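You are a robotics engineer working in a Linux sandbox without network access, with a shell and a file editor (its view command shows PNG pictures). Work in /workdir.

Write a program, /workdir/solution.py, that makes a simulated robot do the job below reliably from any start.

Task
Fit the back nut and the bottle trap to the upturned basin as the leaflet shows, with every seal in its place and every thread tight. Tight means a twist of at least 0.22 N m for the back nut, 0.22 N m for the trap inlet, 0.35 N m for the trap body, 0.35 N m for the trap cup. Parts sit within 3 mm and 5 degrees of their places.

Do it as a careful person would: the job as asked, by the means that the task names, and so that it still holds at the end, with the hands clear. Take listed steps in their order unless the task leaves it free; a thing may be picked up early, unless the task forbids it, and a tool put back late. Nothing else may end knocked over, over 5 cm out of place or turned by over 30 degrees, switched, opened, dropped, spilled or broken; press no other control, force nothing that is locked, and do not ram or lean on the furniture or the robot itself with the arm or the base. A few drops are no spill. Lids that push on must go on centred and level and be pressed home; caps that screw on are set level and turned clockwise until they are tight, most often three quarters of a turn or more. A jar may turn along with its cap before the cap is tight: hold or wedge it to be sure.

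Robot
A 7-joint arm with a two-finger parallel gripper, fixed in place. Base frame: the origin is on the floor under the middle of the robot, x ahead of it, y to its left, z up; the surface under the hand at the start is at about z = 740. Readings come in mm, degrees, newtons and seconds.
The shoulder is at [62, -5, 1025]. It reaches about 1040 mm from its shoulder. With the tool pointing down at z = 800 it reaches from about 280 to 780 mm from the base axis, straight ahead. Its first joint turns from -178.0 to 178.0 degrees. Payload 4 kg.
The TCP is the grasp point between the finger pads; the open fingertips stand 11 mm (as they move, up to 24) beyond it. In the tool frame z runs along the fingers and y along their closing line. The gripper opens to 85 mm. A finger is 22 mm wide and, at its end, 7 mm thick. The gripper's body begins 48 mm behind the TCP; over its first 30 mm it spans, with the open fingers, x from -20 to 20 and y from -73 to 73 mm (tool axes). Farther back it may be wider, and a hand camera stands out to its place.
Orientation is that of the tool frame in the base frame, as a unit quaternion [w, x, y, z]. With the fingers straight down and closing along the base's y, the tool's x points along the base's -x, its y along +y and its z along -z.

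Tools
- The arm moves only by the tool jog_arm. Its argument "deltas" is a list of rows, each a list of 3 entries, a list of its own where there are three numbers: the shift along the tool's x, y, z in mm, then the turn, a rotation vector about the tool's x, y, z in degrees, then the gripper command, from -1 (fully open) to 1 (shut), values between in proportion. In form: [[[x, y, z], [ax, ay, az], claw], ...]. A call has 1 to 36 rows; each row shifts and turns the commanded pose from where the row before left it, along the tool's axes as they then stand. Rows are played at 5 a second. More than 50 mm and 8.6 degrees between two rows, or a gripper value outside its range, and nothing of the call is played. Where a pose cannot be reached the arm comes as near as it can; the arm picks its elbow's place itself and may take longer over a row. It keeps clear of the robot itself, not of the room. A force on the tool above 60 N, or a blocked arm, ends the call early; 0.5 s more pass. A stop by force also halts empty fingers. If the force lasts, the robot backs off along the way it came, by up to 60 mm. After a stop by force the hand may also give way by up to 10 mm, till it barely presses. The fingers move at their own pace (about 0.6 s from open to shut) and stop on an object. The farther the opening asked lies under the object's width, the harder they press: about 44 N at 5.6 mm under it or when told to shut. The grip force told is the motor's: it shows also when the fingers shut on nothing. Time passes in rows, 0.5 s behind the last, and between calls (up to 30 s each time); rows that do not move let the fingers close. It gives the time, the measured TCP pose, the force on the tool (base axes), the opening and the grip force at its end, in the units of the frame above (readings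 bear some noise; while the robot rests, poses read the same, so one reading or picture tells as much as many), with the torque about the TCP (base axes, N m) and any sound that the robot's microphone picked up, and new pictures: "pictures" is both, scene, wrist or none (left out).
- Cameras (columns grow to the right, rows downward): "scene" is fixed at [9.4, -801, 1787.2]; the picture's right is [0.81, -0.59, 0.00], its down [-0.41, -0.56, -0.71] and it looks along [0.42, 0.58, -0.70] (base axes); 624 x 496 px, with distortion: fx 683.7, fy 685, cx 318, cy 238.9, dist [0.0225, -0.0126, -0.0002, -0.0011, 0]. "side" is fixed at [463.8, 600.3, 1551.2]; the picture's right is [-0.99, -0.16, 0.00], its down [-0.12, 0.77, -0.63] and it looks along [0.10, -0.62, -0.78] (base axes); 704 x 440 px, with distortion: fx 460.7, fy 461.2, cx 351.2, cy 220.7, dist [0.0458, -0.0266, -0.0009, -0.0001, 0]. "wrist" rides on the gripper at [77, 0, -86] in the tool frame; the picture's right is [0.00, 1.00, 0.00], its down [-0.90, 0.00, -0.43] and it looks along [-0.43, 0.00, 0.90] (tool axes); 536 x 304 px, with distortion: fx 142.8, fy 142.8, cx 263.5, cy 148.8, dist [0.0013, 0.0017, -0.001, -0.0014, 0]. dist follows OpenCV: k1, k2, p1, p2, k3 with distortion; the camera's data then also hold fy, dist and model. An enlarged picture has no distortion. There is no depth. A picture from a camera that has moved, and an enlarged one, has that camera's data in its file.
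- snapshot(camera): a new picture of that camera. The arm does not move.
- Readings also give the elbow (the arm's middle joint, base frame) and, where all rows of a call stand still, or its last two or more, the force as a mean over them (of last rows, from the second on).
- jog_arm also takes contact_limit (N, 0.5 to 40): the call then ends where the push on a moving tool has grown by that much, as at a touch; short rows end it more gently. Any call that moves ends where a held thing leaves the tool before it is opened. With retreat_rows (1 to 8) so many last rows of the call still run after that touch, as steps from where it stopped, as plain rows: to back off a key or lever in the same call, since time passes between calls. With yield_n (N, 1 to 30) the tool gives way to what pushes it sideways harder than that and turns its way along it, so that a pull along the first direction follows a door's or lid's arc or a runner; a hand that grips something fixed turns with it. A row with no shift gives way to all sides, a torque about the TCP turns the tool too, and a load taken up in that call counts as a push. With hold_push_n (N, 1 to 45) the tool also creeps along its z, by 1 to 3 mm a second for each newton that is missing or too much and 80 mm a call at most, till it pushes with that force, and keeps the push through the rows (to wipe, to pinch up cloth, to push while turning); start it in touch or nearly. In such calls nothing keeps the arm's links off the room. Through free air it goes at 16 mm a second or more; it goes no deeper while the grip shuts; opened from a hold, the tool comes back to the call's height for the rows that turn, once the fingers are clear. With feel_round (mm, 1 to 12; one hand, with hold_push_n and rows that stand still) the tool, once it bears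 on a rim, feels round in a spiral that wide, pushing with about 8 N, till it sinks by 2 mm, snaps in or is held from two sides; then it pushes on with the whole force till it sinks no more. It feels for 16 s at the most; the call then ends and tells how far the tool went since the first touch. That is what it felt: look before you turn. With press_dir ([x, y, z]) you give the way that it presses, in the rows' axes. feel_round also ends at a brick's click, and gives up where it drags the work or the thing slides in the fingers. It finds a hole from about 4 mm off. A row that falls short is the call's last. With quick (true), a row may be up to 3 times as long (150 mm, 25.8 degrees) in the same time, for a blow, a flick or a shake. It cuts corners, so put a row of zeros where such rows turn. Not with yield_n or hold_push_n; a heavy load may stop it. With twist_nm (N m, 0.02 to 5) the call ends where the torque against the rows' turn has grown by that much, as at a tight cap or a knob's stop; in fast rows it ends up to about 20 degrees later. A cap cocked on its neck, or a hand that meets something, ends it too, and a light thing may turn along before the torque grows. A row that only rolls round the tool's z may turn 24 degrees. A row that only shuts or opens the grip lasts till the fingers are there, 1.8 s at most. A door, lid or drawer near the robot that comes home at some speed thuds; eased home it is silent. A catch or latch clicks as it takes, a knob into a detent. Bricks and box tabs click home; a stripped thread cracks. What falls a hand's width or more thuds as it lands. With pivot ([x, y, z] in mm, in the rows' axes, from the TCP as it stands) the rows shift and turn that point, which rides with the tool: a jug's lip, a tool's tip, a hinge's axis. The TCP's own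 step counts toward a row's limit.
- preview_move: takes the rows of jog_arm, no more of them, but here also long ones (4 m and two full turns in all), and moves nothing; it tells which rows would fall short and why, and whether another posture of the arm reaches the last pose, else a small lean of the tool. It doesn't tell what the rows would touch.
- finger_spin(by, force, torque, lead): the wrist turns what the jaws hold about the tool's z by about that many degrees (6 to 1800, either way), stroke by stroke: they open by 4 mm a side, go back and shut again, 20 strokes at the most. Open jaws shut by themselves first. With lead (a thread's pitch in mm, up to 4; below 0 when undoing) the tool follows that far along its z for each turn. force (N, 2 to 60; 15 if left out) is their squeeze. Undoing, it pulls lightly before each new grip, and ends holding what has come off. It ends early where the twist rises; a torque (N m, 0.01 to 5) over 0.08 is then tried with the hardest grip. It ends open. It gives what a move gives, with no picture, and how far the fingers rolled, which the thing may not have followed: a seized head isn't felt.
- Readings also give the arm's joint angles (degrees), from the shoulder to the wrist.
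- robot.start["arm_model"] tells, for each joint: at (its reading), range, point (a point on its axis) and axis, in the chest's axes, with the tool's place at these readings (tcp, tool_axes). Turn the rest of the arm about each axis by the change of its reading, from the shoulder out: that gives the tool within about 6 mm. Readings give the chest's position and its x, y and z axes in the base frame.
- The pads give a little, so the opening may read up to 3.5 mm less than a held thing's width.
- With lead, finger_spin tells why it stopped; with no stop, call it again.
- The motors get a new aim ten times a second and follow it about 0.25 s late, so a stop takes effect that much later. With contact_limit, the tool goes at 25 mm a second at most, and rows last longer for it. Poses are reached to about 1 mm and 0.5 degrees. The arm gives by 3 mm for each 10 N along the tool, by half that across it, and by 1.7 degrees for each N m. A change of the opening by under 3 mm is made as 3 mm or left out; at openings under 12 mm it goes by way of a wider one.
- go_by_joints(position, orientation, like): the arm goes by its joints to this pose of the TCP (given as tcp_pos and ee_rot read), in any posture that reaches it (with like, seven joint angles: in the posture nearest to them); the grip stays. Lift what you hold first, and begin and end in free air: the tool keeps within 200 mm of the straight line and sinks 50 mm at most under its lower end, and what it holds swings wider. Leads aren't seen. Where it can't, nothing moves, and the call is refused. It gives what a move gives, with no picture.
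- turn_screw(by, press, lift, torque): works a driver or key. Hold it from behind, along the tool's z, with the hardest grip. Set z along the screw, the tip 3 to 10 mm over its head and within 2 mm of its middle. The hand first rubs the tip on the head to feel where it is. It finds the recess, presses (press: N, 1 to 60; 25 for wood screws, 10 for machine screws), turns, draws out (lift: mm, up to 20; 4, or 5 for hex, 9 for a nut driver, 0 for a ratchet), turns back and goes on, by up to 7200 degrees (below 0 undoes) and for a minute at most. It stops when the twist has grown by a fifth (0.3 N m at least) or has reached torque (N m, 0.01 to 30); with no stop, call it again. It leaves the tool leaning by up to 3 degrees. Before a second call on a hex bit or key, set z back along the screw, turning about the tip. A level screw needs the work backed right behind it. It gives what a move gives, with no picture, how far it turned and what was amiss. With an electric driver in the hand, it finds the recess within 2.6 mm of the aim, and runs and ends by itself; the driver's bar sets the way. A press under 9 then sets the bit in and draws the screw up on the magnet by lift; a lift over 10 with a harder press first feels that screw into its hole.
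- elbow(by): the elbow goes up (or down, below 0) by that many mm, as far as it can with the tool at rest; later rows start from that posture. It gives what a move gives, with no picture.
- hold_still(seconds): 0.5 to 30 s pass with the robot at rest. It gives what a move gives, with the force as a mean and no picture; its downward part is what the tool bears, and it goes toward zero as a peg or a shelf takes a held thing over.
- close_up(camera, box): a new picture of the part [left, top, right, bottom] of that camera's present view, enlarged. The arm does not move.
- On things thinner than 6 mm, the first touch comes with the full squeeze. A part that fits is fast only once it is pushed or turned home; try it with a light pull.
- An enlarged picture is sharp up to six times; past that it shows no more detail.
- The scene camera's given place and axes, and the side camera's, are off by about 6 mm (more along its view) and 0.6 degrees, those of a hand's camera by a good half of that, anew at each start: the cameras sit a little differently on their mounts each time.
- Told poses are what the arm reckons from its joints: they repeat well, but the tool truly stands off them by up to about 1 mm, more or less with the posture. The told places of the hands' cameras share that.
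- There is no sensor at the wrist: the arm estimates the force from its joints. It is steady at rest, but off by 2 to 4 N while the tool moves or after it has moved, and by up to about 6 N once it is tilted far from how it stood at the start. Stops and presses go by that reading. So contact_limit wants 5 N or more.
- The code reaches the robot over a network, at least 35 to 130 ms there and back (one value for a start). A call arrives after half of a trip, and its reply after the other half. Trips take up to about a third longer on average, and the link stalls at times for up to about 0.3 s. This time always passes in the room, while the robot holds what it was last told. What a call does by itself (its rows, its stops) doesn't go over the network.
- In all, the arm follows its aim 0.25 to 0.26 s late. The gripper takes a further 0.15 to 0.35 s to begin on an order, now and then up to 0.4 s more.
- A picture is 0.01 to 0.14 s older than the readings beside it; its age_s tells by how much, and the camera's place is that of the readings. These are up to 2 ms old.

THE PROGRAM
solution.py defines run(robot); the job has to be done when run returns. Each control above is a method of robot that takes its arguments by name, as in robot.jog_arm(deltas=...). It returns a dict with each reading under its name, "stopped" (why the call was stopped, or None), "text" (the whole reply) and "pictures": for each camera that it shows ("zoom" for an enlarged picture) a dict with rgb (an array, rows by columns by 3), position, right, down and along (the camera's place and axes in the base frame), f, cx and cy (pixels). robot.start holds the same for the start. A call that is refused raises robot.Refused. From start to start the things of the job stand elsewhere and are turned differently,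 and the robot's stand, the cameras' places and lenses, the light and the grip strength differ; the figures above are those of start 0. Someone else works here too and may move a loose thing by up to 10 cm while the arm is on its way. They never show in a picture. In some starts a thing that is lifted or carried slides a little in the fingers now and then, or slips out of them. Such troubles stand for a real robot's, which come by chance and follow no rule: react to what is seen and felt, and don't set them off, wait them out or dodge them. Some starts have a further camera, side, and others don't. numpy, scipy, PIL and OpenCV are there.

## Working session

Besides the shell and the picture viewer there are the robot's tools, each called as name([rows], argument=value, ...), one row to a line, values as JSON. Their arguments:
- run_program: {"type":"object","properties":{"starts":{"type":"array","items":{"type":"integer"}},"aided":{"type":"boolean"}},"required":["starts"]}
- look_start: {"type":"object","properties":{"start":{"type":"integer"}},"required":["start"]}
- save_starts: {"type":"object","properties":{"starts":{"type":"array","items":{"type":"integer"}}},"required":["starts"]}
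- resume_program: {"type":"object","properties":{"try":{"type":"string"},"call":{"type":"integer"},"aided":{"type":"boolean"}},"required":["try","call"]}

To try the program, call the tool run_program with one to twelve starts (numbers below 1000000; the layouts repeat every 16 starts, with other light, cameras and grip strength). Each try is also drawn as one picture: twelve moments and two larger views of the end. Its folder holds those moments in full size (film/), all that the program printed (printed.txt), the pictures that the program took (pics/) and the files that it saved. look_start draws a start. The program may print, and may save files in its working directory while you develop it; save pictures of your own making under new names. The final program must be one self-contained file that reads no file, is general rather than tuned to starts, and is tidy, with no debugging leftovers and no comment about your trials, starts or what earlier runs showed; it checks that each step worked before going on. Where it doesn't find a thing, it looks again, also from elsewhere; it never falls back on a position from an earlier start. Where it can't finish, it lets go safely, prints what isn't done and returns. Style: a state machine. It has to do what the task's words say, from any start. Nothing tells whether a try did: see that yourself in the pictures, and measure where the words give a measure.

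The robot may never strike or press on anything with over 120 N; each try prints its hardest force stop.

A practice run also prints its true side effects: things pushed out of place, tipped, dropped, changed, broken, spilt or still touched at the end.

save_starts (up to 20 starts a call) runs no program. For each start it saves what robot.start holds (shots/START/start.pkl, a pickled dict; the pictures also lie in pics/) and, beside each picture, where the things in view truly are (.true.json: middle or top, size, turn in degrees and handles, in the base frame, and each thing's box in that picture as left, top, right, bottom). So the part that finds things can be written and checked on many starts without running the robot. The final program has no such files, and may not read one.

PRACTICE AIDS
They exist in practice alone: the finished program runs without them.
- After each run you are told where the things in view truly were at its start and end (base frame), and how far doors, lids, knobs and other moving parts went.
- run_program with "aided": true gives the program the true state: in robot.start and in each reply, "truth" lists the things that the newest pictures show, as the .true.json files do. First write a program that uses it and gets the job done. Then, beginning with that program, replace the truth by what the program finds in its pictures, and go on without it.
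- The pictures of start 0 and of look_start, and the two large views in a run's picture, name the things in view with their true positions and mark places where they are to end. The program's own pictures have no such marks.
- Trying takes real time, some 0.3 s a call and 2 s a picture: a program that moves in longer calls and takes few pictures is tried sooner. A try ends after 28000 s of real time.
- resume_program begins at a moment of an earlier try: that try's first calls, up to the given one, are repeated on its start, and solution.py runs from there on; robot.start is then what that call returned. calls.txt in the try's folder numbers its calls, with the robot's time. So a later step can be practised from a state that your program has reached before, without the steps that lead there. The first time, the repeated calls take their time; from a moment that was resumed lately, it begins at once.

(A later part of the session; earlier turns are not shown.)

View /workdir/pics/m0.png

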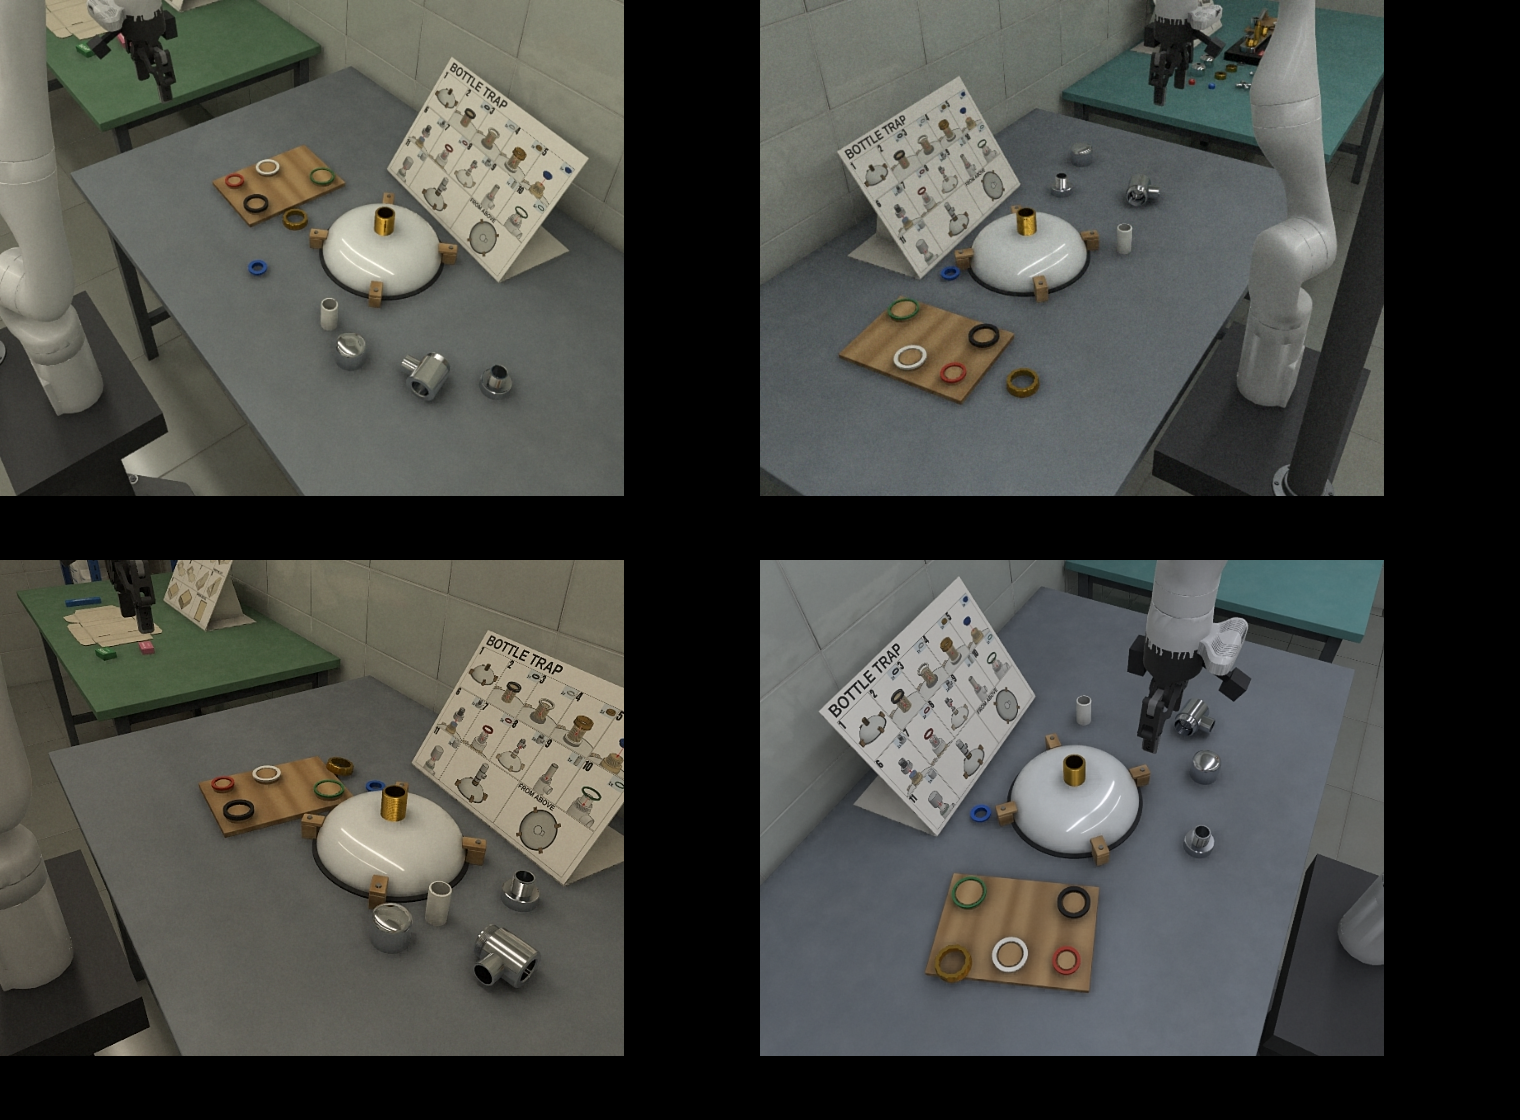

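View /workdir/pics/m1.png

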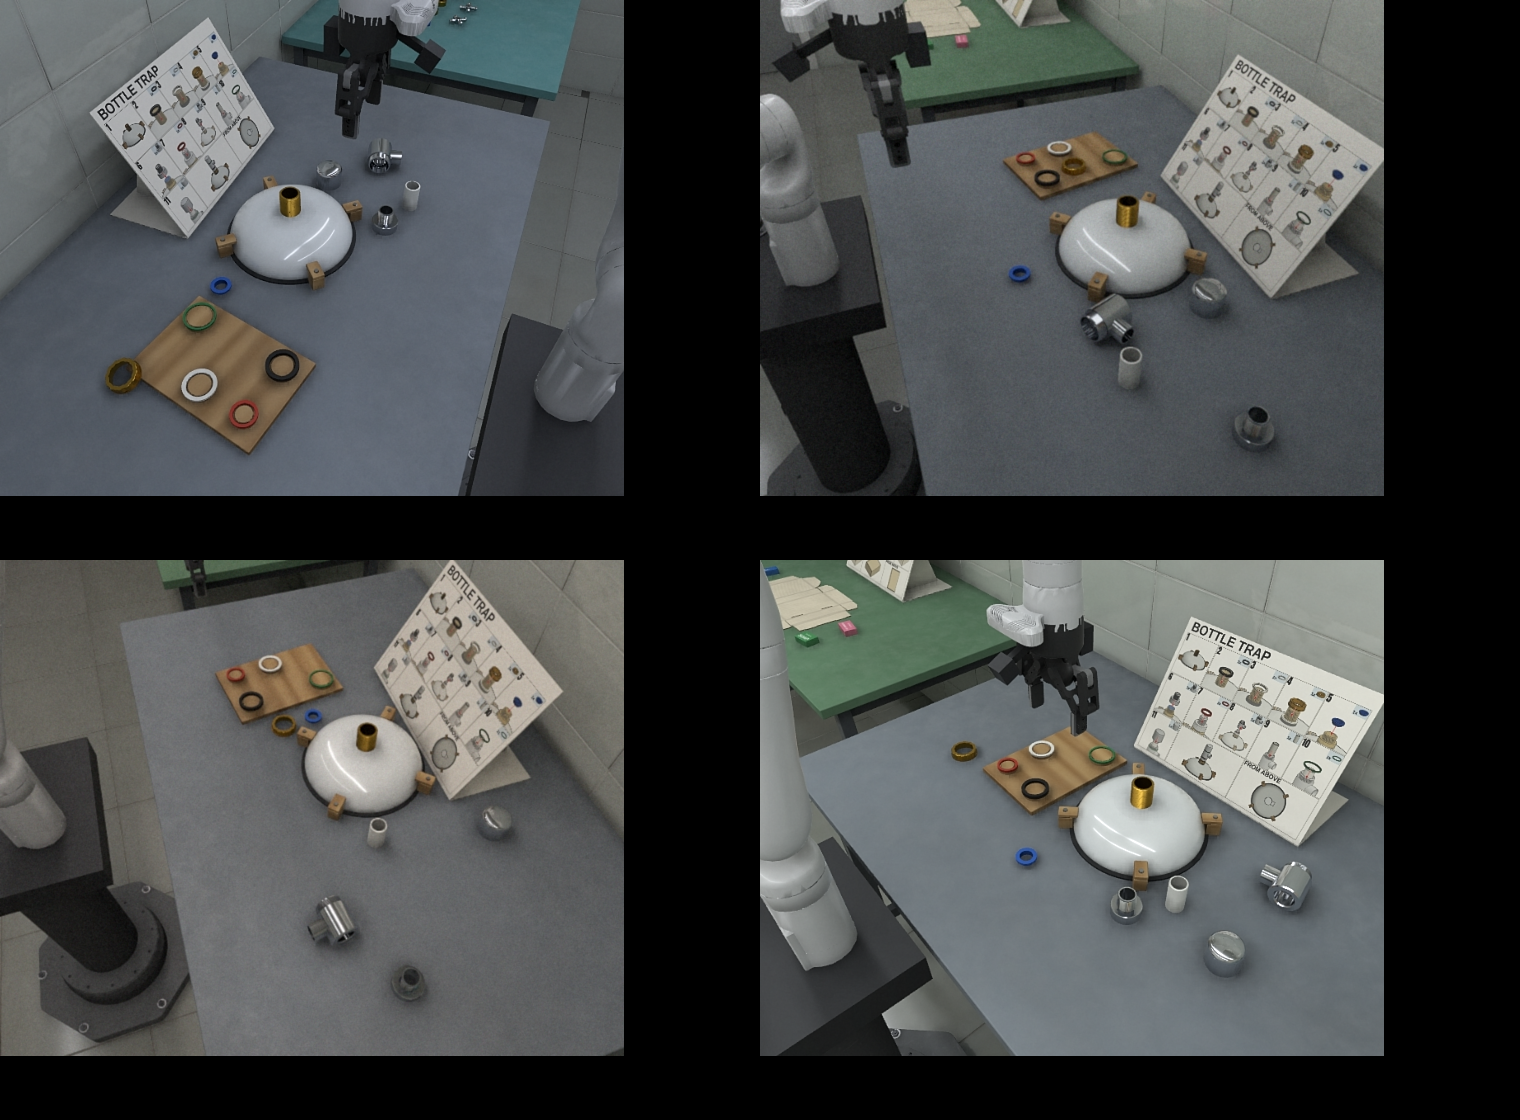

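View /workdir/pics/m2.png

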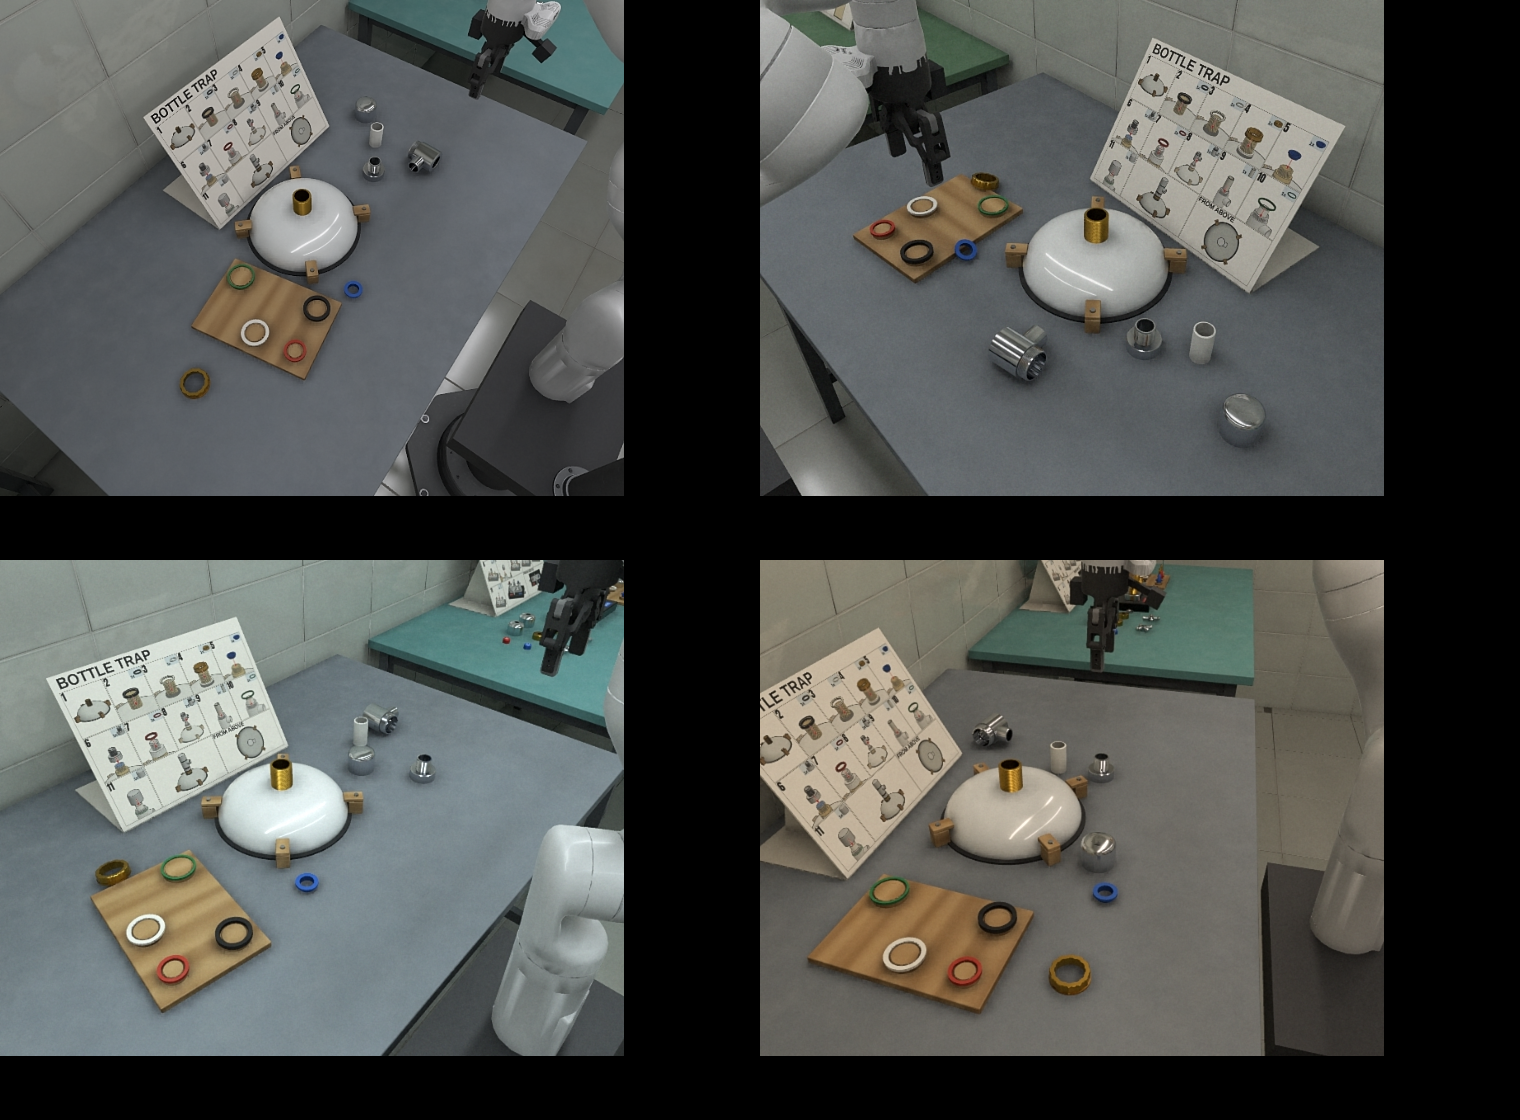

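View /workdir/pics/m3.png

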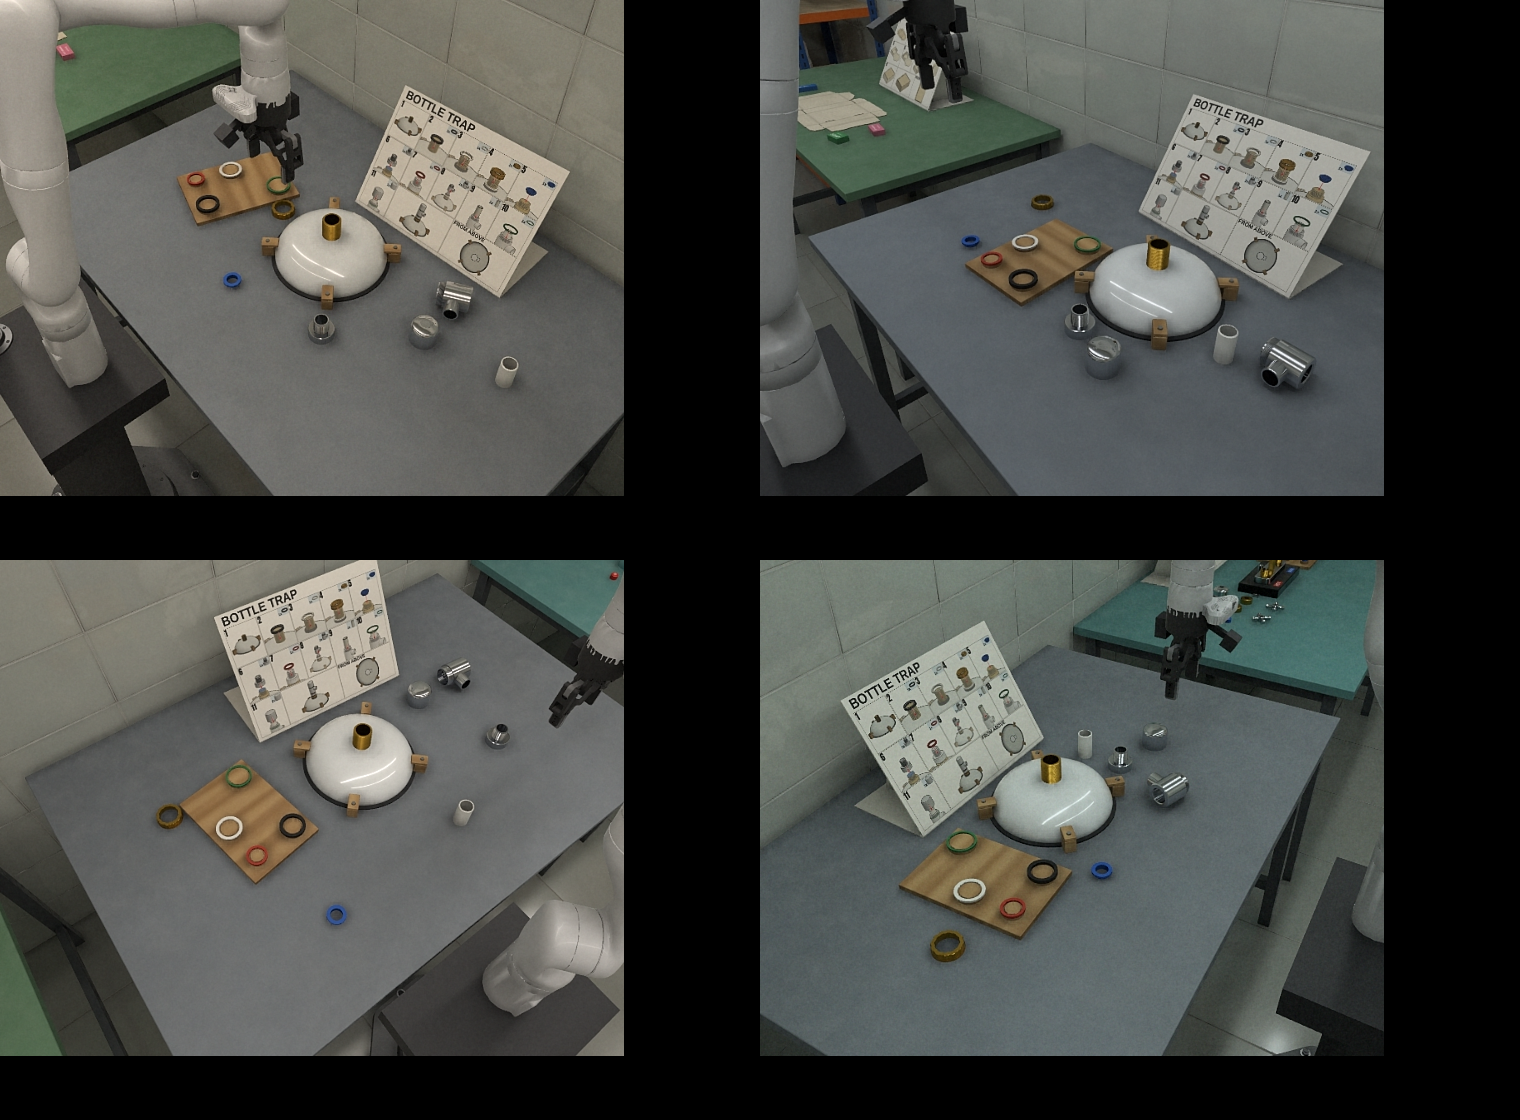

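```bash
cd /workdir && cat > solution.py <<'EOF'
import numpy as np, cv2, pickle
def run(robot):
    print(robot.start.keys())
    print([m for m in dir(robot) if not m.startswith('_')])
    print(robot.start.get('truth'))
    def z(cam,box,name):
        r=robot.close_up(camera=cam,box=box)
        p=r['pictures']['zoom']
        print(name,{a:(b.shape if a=='rgb' else b) for a,b in p.items()}, r['text'], list(r.keys()))
        cv2.imwrite(name+'.png',p['rgb'][:,:,::-1])
    z('scene',[370,50,624,290],'leaf')
    z('scene',[410,70,520,170],'l1')
    z('scene',[500,100,610,200],'l2')
    z('scene',[370,130,480,230],'l3')
    z('scene',[450,180,570,290],'l4')
    z('scene',[430,130,540,230],'l5')
EOF
```

```text
(no output)
```

run_program(starts=[7], aided=true)

```text
start 7: the program ran to its end; ended at 0 s after 6 calls; force stops 0; side effects: none; picture: runs/002_start7/film.png
truly, at the start (base frame, mm): thick black washer middle [522.0, 51.0, 764.0], turned -92.0 degrees; white washer middle [616.0, 148.0, 762.0], turned -92.0 degrees; blue seal middle [405.0, -72.0, 745.0], turned -76.0 degrees; red seal middle [526.0, 151.0, 762.0], turned -92.0 degrees; dip tube middle [531.0, -320.0, 770.0], turned -102.0 degrees; green seal middle [702.0, 45.0, 762.0], turned -92.0 degrees; back nut middle [492.0, 271.0, 747.0], turned 67.0 degrees; trap inlet middle [460.0, -274.0, 763.0], turned 105.0 degrees; trap body middle [691.0, -422.0, 767.0], turned 104.0 degrees; trap cup middle [507.0, -439.0, 764.0], turned -137.0 degrees; seal board middle [614.0, 98.0, 751.0], turned -92.0 degrees
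truly, at the end (base frame, mm): thick black washer middle [522.0, 51.0, 764.0], turned -92.0 degrees; white washer middle [616.0, 148.0, 762.0], turned -92.0 degrees; blue seal middle [405.0, -72.0, 745.0], turned -76.0 degrees; red seal middle [526.0, 151.0, 762.0], turned -92.0 degrees; dip tube middle [531.0, -320.0, 770.0], turned -102.0 degrees; green seal middle [702.0, 45.0, 762.0], turned -92.0 degrees; back nut middle [492.0, 271.0, 747.0], turned 67.0 degrees; trap inlet middle [460.0, -274.0, 763.0], turned 105.0 degrees; trap body middle [691.0, -422.0, 767.0], turned 104.0 degrees; trap cup middle [507.0, -439.0, 764.0], turned -137.0 degrees; seal board middle [614.0, 98.0, 751.0], turned -92.0 degrees
'centre': [614.0, 98.0, 751.0], 'size': [180.0, 260.0, 23.0], 'yaw': -92.0, 'tilt': 0, 'foot_top_z': [740.0, 763.0]}]
leaf {'position': array([  15.9, -650.4, 1522.1]), 'right': array([ 0.7508, -0.6605,  0.    ]), 'down': array([-0.4455, -0.5065, -0.7382]), 'along': array([ 0.4876,  0.5543, -0.6745]), 'f': 1162.0, 'cx': -44.9, 'cy': 390.6, 'age_s': 0.101, 'rgb': (497, 624, 3)} 2.08 times; it has an f, cx and cy of its own ['stopped', 'text', '2.08 times; it has an f, cx and cy of its own', 'truth', 'pictures']
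l1 {'position': array([  15.9, -650.4, 1522.1]), 'right': array([ 0.7508, -0.6605,  0.    ]), 'down': array([-0.4455, -0.5065, -0.7382]), 'along': array([ 0.4876,  0.5543, -0.6745]), 'f': 2788.5, 'cx': -419.8, 'cy': 838.4, 'age_s': 0.104, 'rgb': (497, 624, 3)} 4.99 times; it has an f, cx and cy of its own ['stopped', 'text', '4.99 times; it has an f, cx and cy of its own', 'truth', 'pictures']
l2 {'position': array([  15.9, -650.4, 1522.1]), 'right': array([ 0.7508, -0.6605,  0.    ]), 'down': array([-0.4455, -0.5065, -0.7382]), 'along': array([ 0.4876,  0.5543, -0.6745]), 'f': 2788.5, 'cx': -866.1, 'cy': 689.0, 'age_s': 0.097, 'rgb': (497, 624, 3)} 4.99 times; it has an f, cx and cy of its own ['stopped', 'text', '4.99 times; it has an f, cx and cy of its own', 'truth', 'pictures']
l3 {'position': array([  15.9, -650.4, 1522.1]), 'right': array([ 0.7508, -0.6605,  0.    ]), 'down': array([-0.4455, -0.5065, -0.7382]), 'along': array([ 0.4876,  0.5543, -0.6745]), 'f': 2786.2, 'cx': -220.7, 'cy': 540.7, 'age_s': 0.124, 'rgb': (497, 624, 3)} 4.98 times; it has an f, cx and cy of its own ['stopped', 'text', '4.98 times; it has an f, cx and cy of its own', 'truth', 'pictures']
l4 {'position': array([  15.9, -650.4, 1522.1]), 'right': array([ 0.7508, -0.6605,  0.    ]), 'down': array([-0.4455, -0.5065, -0.7382]), 'along': array([ 0.4876,  0.5543, -0.6745]), 'f': 2531.7, 'cx': -555.6, 'cy': 265.7, 'age_s': 0.127, 'rgb': (497, 624, 3)} 4.53 times; it has an f, cx and cy of its own ['stopped', 'text', '4.53 times; it has an f, cx and cy of its own', 'truth', 'pictures']
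l5 {'position': array([  15.9, -650.4, 1522.1]), 'right': array([ 0.7508, -0.6605,  0.    ]), 'down': array([-0.4455, -0.5065, -0.7382]), 'along': array([ 0.4876,  0.5543, -0.6745]), 'f': 2786.2, 'cx': -518.8, 'cy': 540.7, 'age_s': 0.12, 'rgb': (497, 624, 3)} 4.98 times; it has an f, cx and cy of its own ['stopped', 'text', '4.98 times; it has an f, cx and cy of its own', 'truth', 'pictures']
```

```bash
cd /workdir && ls -R runs | head -60; head -c 600 runs/002_start7/printed.txt; cat runs/002_start7/calls.txt
```

```text
runs:
002_start7

runs/002_start7:
calls.txt
film
film.png
l1.png
l2.png
l3.png
l4.png
l5.png
leaf.png
pics
printed.txt
solution.py

runs/002_start7/film:
00_0s.png
01_0s.png
02_0s.png
03_0s.png
04_0s.png
05_0s.png
06_0s.png
07_0s.png
08_0s.png
09_0s.png
10_0s.png
11_0s.png

runs/002_start7/pics:
000_scene.json
000_scene.png
000_side.json
000_side.png
000_wrist.json
000_wrist.png
001_zoom.json
001_zoom.png
002_zoom.json
002_zoom.png
003_zoom.json
003_zoom.png
004_zoom.json
004_zoom.png
005_zoom.json
005_zoom.png
006_zoom.json
006_zoom.png
dict_keys(['stopped', 'text', 'clock', 'tcp_pos', 'ee_rot', 'contact_force', 'moment', 'grip_width', 'grip_force', 'joint angles', 'elbow', 'chest position', 'chest axes', 'truth', 'pictures', 'arm_model'])
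['Refused', 'start']
[{'name': 'thick black washer', 'centre': [522.0, 51.0, 764.0], 'size': [55.0, 55.0, 8.0], 'yaw': -92.0, 'tilt': 0, 'foot_top_z': [760.0, 768.0]}, {'name': 'white washer', 'centre': [616.0, 148.0, 762.0], 'size': [55.0, 55.0, 4.0], 'yaw': -92.0, 'tilt': 0, 'foot_top_z': [760.0, 764.0]}, {'name': 'blue seal', 'centre': [405.0, -72.0, 745.0], 'size': [38.0, 38.0, 11.0], '1 0.0 s close_up
2 0.1 s close_up
3 0.2 s close_up
4 0.2 s close_up
5 0.3 s close_up
6 0.4 s close_up
```

View /workdir/runs/002_start7/film.png

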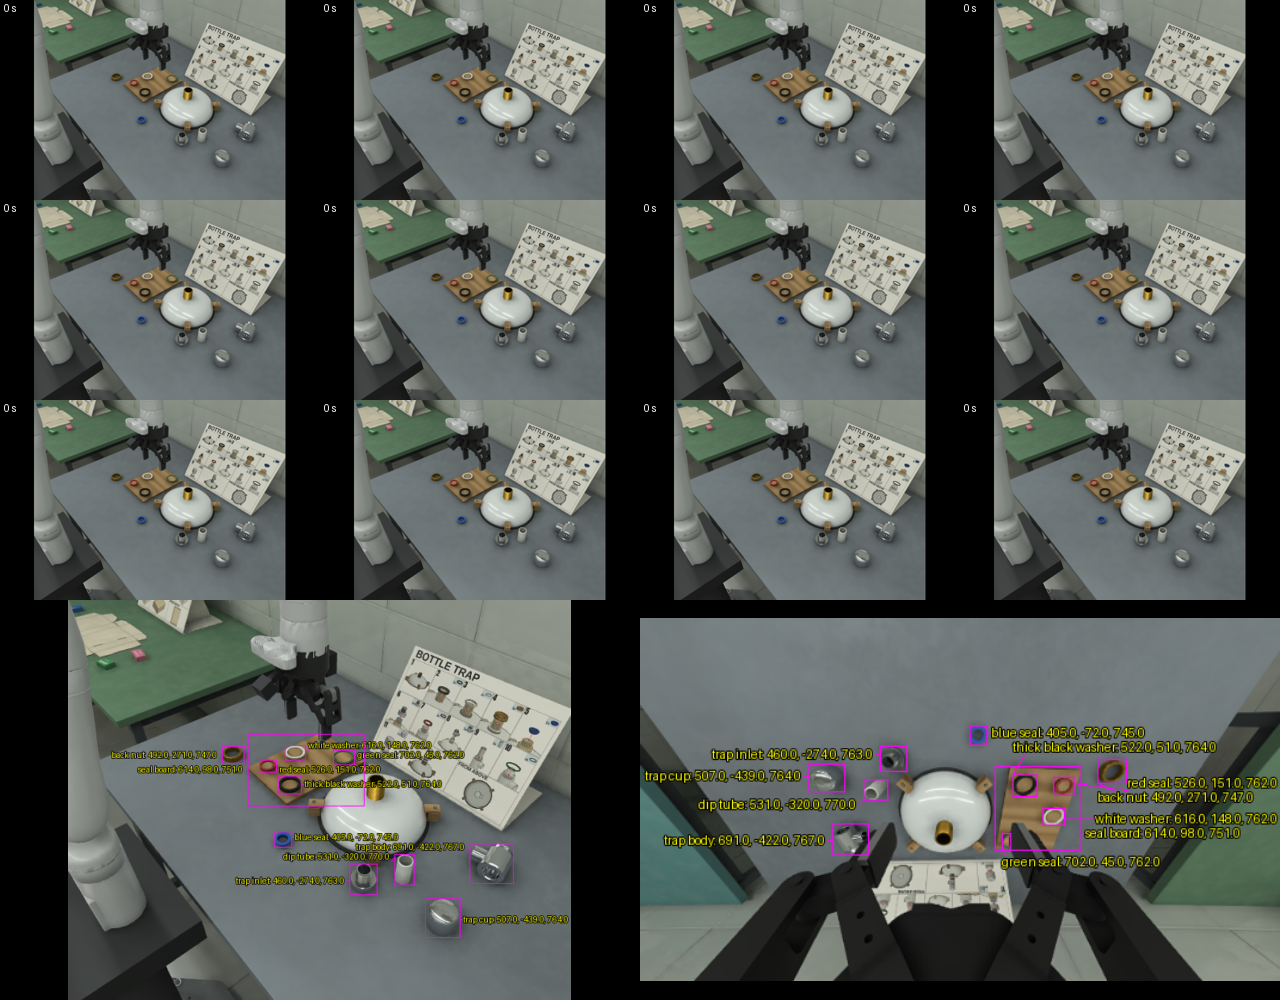

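```bash
cd /workdir && python3 -c "
import cv2,numpy as np
d='runs/002_start7/'
ims=[cv2.imread(d+n+'.png') for n in ['l1','l2','l3','l4','l5','leaf']]
cv2.imwrite('pics/leaf.png',np.vstack([np.hstack(ims[:3]),np.hstack(ims[3:])]))"
```

```text
(no output)
```

View /workdir/pics/leaf.png

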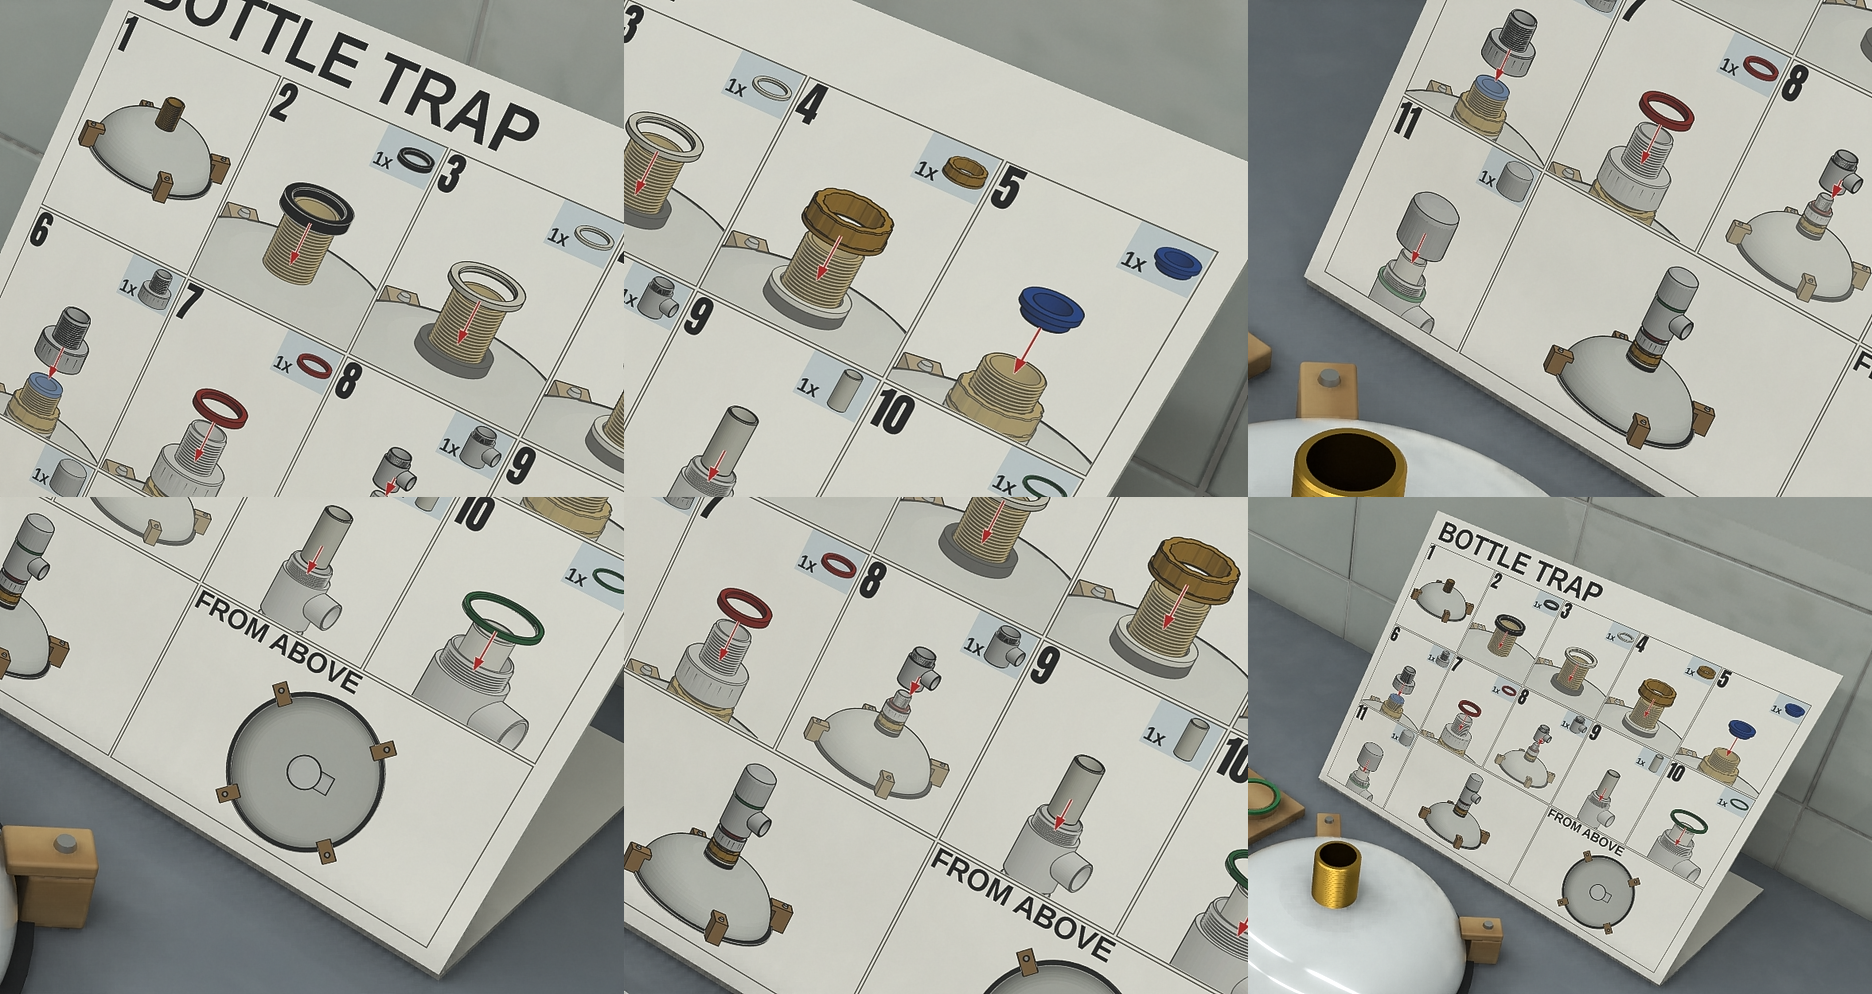

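```bash
mkdir -p /workdir/dev && cd /workdir && cat > dev/lib0.py <<'EOF'
import numpy as np, cv2, pickle, time
from scipy.spatial.transform import Rotation as Rot
np.set_printoptions(precision=2, suppress=True, linewidth=160)
R0 = np.diag([-1., 1., -1.])
CAM = np.array([77., 0, -86])
def rz(a): return Rot.from_euler('z', a, degrees=True).as_matrix()
def ry(a): return Rot.from_euler('y', a, degrees=True).as_matrix()
def rx(a): return Rot.from_euler('x', a, degrees=True).as_matrix()
def down(yaw): return rz(yaw) @ R0
def claw_for(w): return float(np.clip(1 - 2 * w / 85., -1, 1))
def project(pic, P):
    d = np.asarray(P, float) - pic['position']
    z = d @ pic['along']
    return np.stack([pic['cx'] + pic['f'] * (d @ pic['right']) / z, pic['cy'] + pic.get('fy', pic['f']) * (d @ pic['down']) / z], -1)
class Arm:
    def __init__(s, robot):
        s.r = robot; s.claw = -1.; s.truth = {}; s.n = 0; s.log=[]
        s.take(robot.start)
    def take(s, r, say=None):
        if 'tcp_pos' in r:
            s.p = np.array(r['tcp_pos'], float); q = r['ee_rot']
            s.R = Rot.from_quat([q[1], q[2], q[3], q[0]]).as_matrix()
            s.last = r
        for t in r.get('truth') or []: s.truth[t['name']] = t
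        if say: print('--', say, '|', r['text'].replace('\n', ' | ').split('| elbow')[0], '||', r['text'].split('chest axes')[-1].split('\n',1)[1:] , r['stopped'])
        return r
    def rows(s, p, R, step=40., turn=8., claw=None):
        p = np.asarray(p, float)
        rv = Rot.from_matrix(s.R.T @ R).as_rotvec(degrees=True)
        n = max(1, int(np.ceil(max(np.linalg.norm(p - s.p) / step, np.linalg.norm(rv) / turn))))
        out = []; Rk = s.R
        for k in range(n):
            out.append([list(map(float, Rk.T @ (p - s.p) / n)), list(map(float, rv / n)), s.claw])
            Rk = Rk @ Rot.from_rotvec(rv / n, degrees=True).as_matrix()
        return out
    def move(s, p, R=None, step=40., turn=8., say=None, **kw):
        R = s.R if R is None else R
        rows = s.rows(p, R, step, turn)
        for i in range(0, len(rows), 36):
            r = s.take(s.r.jog_arm(deltas=rows[i:i + 36], **kw), say)
            if r['stopped']: break
        return r
    def grip(s, w, say=None):
        s.claw = claw_for(w)
        return s.take(s.r.jog_arm(deltas=[[[0, 0, 0], [0, 0, 0], s.claw]]), say)
    def snap(s, cam='wrist'):
        return s.take(s.r.snapshot(camera=cam))['pictures'][cam]
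    def zoom(s, P, rad, name, cam='wrist'):
        if cam == 'wrist':
            pic = dict(position=s.p + s.R @ CAM, right=s.R[:, 1], down=s.R @ [-.9027, 0, -.4304], along=s.R @ [-.4304, 0, .9027], f=s.r.start['pictures']['wrist']['f'] if 'wrist' in s.r.start['pictures'] else 142.8, cx=265, cy=150)
            W, H = 536, 304
        else:
            pic = s.fixed[cam]; H, W = pic['rgb'].shape[:2]
        u, v = project(pic, P); z = (np.asarray(P) - pic['position']) @ pic['along']
        h = rad * pic['f'] / z
        r = s.take(s.r.close_up(camera=cam, box=[int(max(0, u - h)), int(max(0, v - h)), int(min(W, u + h)), int(min(H, v + h))]))
        z = r['pictures']['zoom']
        cv2.imwrite(name + '.png', z['rgb'][:, :, ::-1]); pickle.dump(dict(z, p=s.p, R=s.R, truth=s.truth), open(name + '.pkl', 'wb'))
        return z
EOF
cat > dev/e1.py <<'EOF'
def run(robot):
    a = Arm(robot); a.fixed = robot.start['pictures']
    T = dict(a.truth)
    S = np.array([680., -45, 860])
    for cam in ('scene','side'):
        a.zoom(S, 70, 'stub_'+cam, cam)
        for n,t in T.items(): a.zoom(t['centre'], 50, n.replace(' ','_')+'_'+cam, cam)
    for n in ['red seal','white washer','green seal','thick black washer','back nut','blue seal','dip tube','trap cup','trap body','trap inlet']:
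        c = np.array(T[n]['centre'])
        a.move([a.p[0],a.p[1],900]); 
        a.move([c[0]+77, c[1], 900], down(0))
        a.move([c[0]+77, c[1], 840 if c[2]>762.5 else 820], down(0), say=n)
        a.zoom(c, 50, n.replace(' ','_')+'_top')
        a.move([c[0], c[1], T[n]['foot_top_z'][1]+30], down(0), say=n)
        a.zoom(c, 50, n.replace(' ','_')+'_obl')
    a.move([a.p[0],a.p[1],950])
    a.move([S[0], S[1], 950], down(0))
    a.zoom(S, 60, 'stub_a')
    a.move([S[0]+77, S[1], 950], down(0),say='x')
    a.zoom(S, 60, 'stub_b')
    a.snap()
EOF
cat dev/lib0.py dev/e1.py > solution.py
cat > dev/mont.py <<'EOF'
import sys,cv2,numpy as np,os
def mont(files,out,cols=4,w=460,label=True):
    ims=[]
    for f in files:
        i=cv2.imread(f) if isinstance(f,str) else f
        i=cv2.resize(i,(w,int(i.shape[0]*w/i.shape[1])),interpolation=cv2.INTER_AREA if w<i.shape[1] else cv2.INTER_CUBIC)
        if label and isinstance(f,str): cv2.putText(i,os.path.basename(f)[:-4],(3,14),0,.5,(0,255,255),1)
        ims.append(i)
    rows=[]
    for k in range(0,len(ims),cols):
        r=ims[k:k+cols];h=max(i.shape[0] for i in r)
        r=[cv2.copyMakeBorder(i,0,h-i.shape[0],0,0,0) for i in r]+[np.zeros((h,w,3),np.uint8)]*(cols-len(r))
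        rows.append(np.hstack(r))
    cv2.imwrite(out,np.vstack(rows))
if __name__=='__main__':
    mont(sys.argv[3:],'/workdir/pics/v.png',int(sys.argv[1]),int(sys.argv[2]))
EOF
```

```text
(no output)
```

run_program(starts=[0], aided=true)

```text
start 0: the program ran to its end; ended at 64 s after 88 calls; force stops 0; side effects: none; picture: runs/003_start0/film.png
truly, at the start (base frame, mm): thick black washer middle [571.0, 219.0, 764.0], turned -92.0 degrees; white washer middle [664.0, 316.0, 762.0], turned -92.0 degrees; blue seal middle [475.0, 61.0, 745.0], turned 49.0 degrees; red seal middle [574.0, 319.0, 762.0], turned -92.0 degrees; dip tube middle [512.0, -140.0, 770.0], turned 90.0 degrees; green seal middle [751.0, 213.0, 762.0], turned -92.0 degrees; back nut middle [623.0, 139.0, 747.0], turned 149.0 degrees; trap inlet middle [668.0, -427.0, 763.0], turned -65.0 degrees; trap body middle [571.0, -342.0, 767.0], turned 109.0 degrees; trap cup middle [496.0, -227.0, 764.0], turned -95.0 degrees
truly, at the end (base frame, mm): thick black washer middle [571.0, 219.0, 764.0], turned -92.0 degrees; white washer middle [664.0, 316.0, 762.0], turned -92.0 degrees; blue seal middle [475.0, 61.0, 745.0], turned 49.0 degrees; red seal middle [574.0, 319.0, 762.0], turned -92.0 degrees; dip tube middle [512.0, -140.0, 770.0], turned 90.0 degrees; green seal middle [751.0, 213.0, 762.0], turned -92.0 degrees; back nut middle [623.0, 139.0, 747.0], turned 149.0 degrees; trap inlet middle [668.0, -427.0, 763.0], turned -65.0 degrees; trap body middle [571.0, -342.0, 767.0], turned 109.0 degrees; trap cup middle [496.0, -227.0, 764.0], turned -95.0 degrees; leaflet middle [976.0, -61.0, 873.0], turned -97.0 degrees; seal board middle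 [662.0, 266.0, 751.0], turned -92.0 degrees
7, 110.7, 15.0, 32.5, 157.5]  || [] None
-- dip tube | clock: 42.7 | tcp_pos: [588.6, -141.2, 839.4] | ee_rot: [0.0, -0.002, 1.0, 0.002] | contact_force: [-0.7, -0.9, -0.5] | moment: [-0.05, -0.11, -0.03] | grip_width: 85.1 | grip_force: 0.1 | joint angles: [-37.5, 51.4, -42.9, 80.3, 36.6, 62.5, 168.8]  || [] None
-- dip tube | clock: 44.5 | tcp_pos: [512.8, -138.9, 830.1] | ee_rot: [0.0, 0.003, 1.0, 0.001] | contact_force: [0.4, 0.1, -0.2] | moment: [-0.09, 0.08, -0.15] | grip_width: 85.1 | grip_force: 0.1 | joint angles: [-43.7, 45.1, -43.4, 97.2, 37.4, 53.1, 165.1]  || [] None
-- trap cup | clock: 48.4 | tcp_pos: [573.1, -226.5, 839.0] | ee_rot: [-0.001, -0.004, 1.0, -0.003] | contact_force: [-0.3, -0.9, 1.3] | moment: [0.05, 0.04, 0.0] | grip_width: 85.1 | grip_force: 0.1 | joint angles: [-48.8, 56.4, -52.2, 77.0, 45.6, 68.2, 172.9]  || [] None
-- trap cup | clock: 49.5 | tcp_pos: [495.6, -226.2, 818.1] | ee_rot: [0.003, 0.001, 1.0, 0.0] | contact_force: [0.6, -0.2, -0.5] | moment: [0.05, 0.13, -0.12] | grip_width: 85.1 | grip_force: 0.0 | joint angles: [-57.5, 51.8, -52.4, 94.3, 47.1, 58.0, 169.2]  || [] None
-- trap body | clock: 53.8 | tcp_pos: [603.0, -309.8, 897.5] | ee_rot: [0.0, 0.003, 1.0, 0.001] | contact_force: [0.3, 0.6, 0.8] | moment: [-0.04, 0.01, -0.07] | grip_width: 85.1 | grip_force: 0.0 | joint angles: [-50.8, 82.0, -109.8, 54.4, 94.9, 110.7, 175.6]  || [] None
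-- trap body | clock: 55.0 | tcp_pos: [571.5, -342.2, 824.3] | ee_rot: [0.001, 0.002, 1.0, 0.001] | contact_force: [0.2, -1.0, 0.4] | moment: [0.1, 0.11, -0.13] | grip_width: 85.1 | grip_force: 0.1 | joint angles: [-59.0, 85.3, -100.4, 62.8, 90.5, 101.3, 175.6]  || [] None
-- trap inlet | clock: 57.4 | tcp_pos: [571.1, -343.6, 834.3] | ee_rot: [0.001, 0.007, 1.0, 0.001] | contact_force: [0.0, 0.0, -0.3] | moment: [-0.05, 0.06, -0.08] | grip_width: 85.1 | grip_force: 0.1 | joint angles: [-58.7, 85.0, -101.9, 62.1, 91.0, 102.8, 175.4]  || [] None
-- trap inlet | clock: 58.2 | tcp_pos: [572.8, -344.8, 834.1] | ee_rot: [0.0, 0.007, 1.0, 0.001] | contact_force: [-0.4, 0.1, -0.2] | moment: [-0.11, -0.02, -0.06] | grip_width: 85.1 | grip_force: 0.0 | joint angles: [-58.5, 85.0, -101.8, 61.5, 91.1, 102.7, 175.8]  || [] None
-- x | clock: 63.8 | tcp_pos: [750.6, -44.2, 948.8] | ee_rot: [0.002, -0.003, 1.0, 0.003] | contact_force: [-1.9, -1.2, 0.9] | moment: [0.03, -0.3, -0.03] | grip_width: 85.1 | grip_force: 0.1 | joint angles: [-8.3, 73.6, -103.6, 13.1, 99.2, 108.8, 175.1]  || [] None
```

```bash
cd /workdir/runs/003_start0 && ls *.png && head -c 2500 printed.txt; python3 ../../dev/mont.py 4 440 stub_scene.png stub_side.png back_nut_s*.png blue_seal_s*.png dip_tube_s*.png trap_*_s*.png green_seal_s*.png
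```

```text
back_nut_obl.png
back_nut_scene.png
back_nut_side.png
back_nut_top.png
blue_seal_obl.png
blue_seal_scene.png
blue_seal_side.png
blue_seal_top.png
dip_tube_obl.png
dip_tube_scene.png
dip_tube_side.png
dip_tube_top.png
film.png
green_seal_obl.png
green_seal_scene.png
green_seal_side.png
green_seal_top.png
red_seal_obl.png
red_seal_scene.png
red_seal_side.png
red_seal_top.png
stub_a.png
stub_b.png
stub_scene.png
stub_side.png
thick_black_washer_obl.png
thick_black_washer_scene.png
thick_black_washer_side.png
thick_black_washer_top.png
trap_body_obl.png
trap_body_scene.png
trap_body_side.png
trap_body_top.png
trap_cup_obl.png
trap_cup_scene.png
trap_cup_side.png
trap_cup_top.png
trap_inlet_obl.png
trap_inlet_scene.png
trap_inlet_side.png
trap_inlet_top.png
white_washer_obl.png
white_washer_scene.png
white_washer_side.png
white_washer_top.png
-- red seal | clock: 6.8 | tcp_pos: [651.3, 319.9, 820.9] | ee_rot: [0.0, 0.0, 1.0, 0.0] | contact_force: [-0.5, -0.8, 1.4] | moment: [0.03, -0.09, -0.02] | grip_width: 85.1 | grip_force: 0.0 | joint angles: [25.6, 62.4, -8.1, 44.8, 7.5, 73.2, 148.5]  || [] None
-- red seal | clock: 8.2 | tcp_pos: [573.9, 318.7, 793.4] | ee_rot: [0.003, 0.001, 1.0, 0.001] | contact_force: [0.6, -1.5, 1.2] | moment: [0.14, 0.19, -0.04] | grip_width: 85.1 | grip_force: 0.0 | joint angles: [28.2, 54.1, -7.3, 69.0, 7.2, 57.0, 143.6]  || [] None
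-- white washer | clock: 12.8 | tcp_pos: [706.3, 315.5, 881.7] | ee_rot: [0.005, 0.0, 1.0, 0.003] | contact_force: [-0.9, -0.6, 0.7] | moment: [0.02, -0.16, -0.02] | grip_width: 85.1 | grip_force: 0.1 | joint angles: [25.8, 76.2, -4.8, 1.8, 4.8, 101.4, 154.0]  || [] None
-- white washer | clock: 14.6 | tcp_pos: [664.1, 315.7, 794.4] | ee_rot: [0.003, 0.0, 1.0, -0.002] | contact_force: [-1.1, -0.7, 0.5] | moment: [0.0, -0.11, -0.08] | grip_width: 85.1 | grip_force: 0.1 | joint angles: [25.8, 65.5, -5.9, 42.5, 6.0, 72.0, 150.0]  || [] None
-- green seal | clock: 19.1 | tcp_pos: [719.7, 277.7, 894.1] | ee_rot: [0.003, 0.001, 1.0, 0.003] | contact_force: [0.2, 0.2, -0.2] | moment: [-0.06, 0.03, -0.02] | grip_width: 85.1 | grip_force: 0.1 | joint angles: [22.6, 75.5, -5.2, 1.2, 5.0, 102.8, 157.2]  || [] None
-- green seal | clock: 20.9 | tcp_pos: [751.3, 213.0, 793.8] | ee_rot: [0.002, 0.0, 1.0, -0.001] | contact_force: [0.1, -0.6, -0.7] | moment: [0.09, 0.08, 0.07] | grip_width: 85.1 | grip_force: 0.0 | joint angles: [16.5, 76.6, -4.9, 17.1, 4.9, 86.2, 162.1]  || [] None
-- thick black washer | clock: 25.6 | tcp_pos: [649.3, 218.7, 839.8] | ee_rot: [-0.001, -0.003, 1.0, -0.001] | contact_force: [-0.4, -0.5, 0.6] | moment: [0.0, -0.02, -0.04] | grip_width: 85.1 | grip_force: 0.0 | joint angles: [17.2, 54.3, -7.2, 59.0, 6.5, 67.2, 156.4]  || [] None
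-- thick black washer | clock: 27.1 | tcp_pos: [570.3, 219.2, 797.5] | ee_rot: [0.001, 0.0, 1.0, 0.0] | contact_force: [-0.5, 0.2, -0.9] | moment: [-0.08, 0.02, -0.11] | grip_width: 85.1 | grip_force: 0.1 | joint angles: [19.6, 48.2, -6.4, 81.4, 6.3, 50.7, 152.2]  || [] None
-- back nut | clock: 30.6 | tcp_pos: [700.0, 138.9, 819.7] | ee_rot: [0.002, 0.0, 1.0, 0.0] | contact_force: [0.1, -0.6, -0.1] | moment: [0.13, 0.07, -0.1] | grip_width: 85.1 | grip_force: 0.1 | joint angles: [9.9, 59.2, -5.8, 52.0, 5.4, 68.8, 165.1]  || [] None
-- back nut | clock: 31.9 | tcp_pos: [623.2, 138.9, 785.4] | ee_r
```

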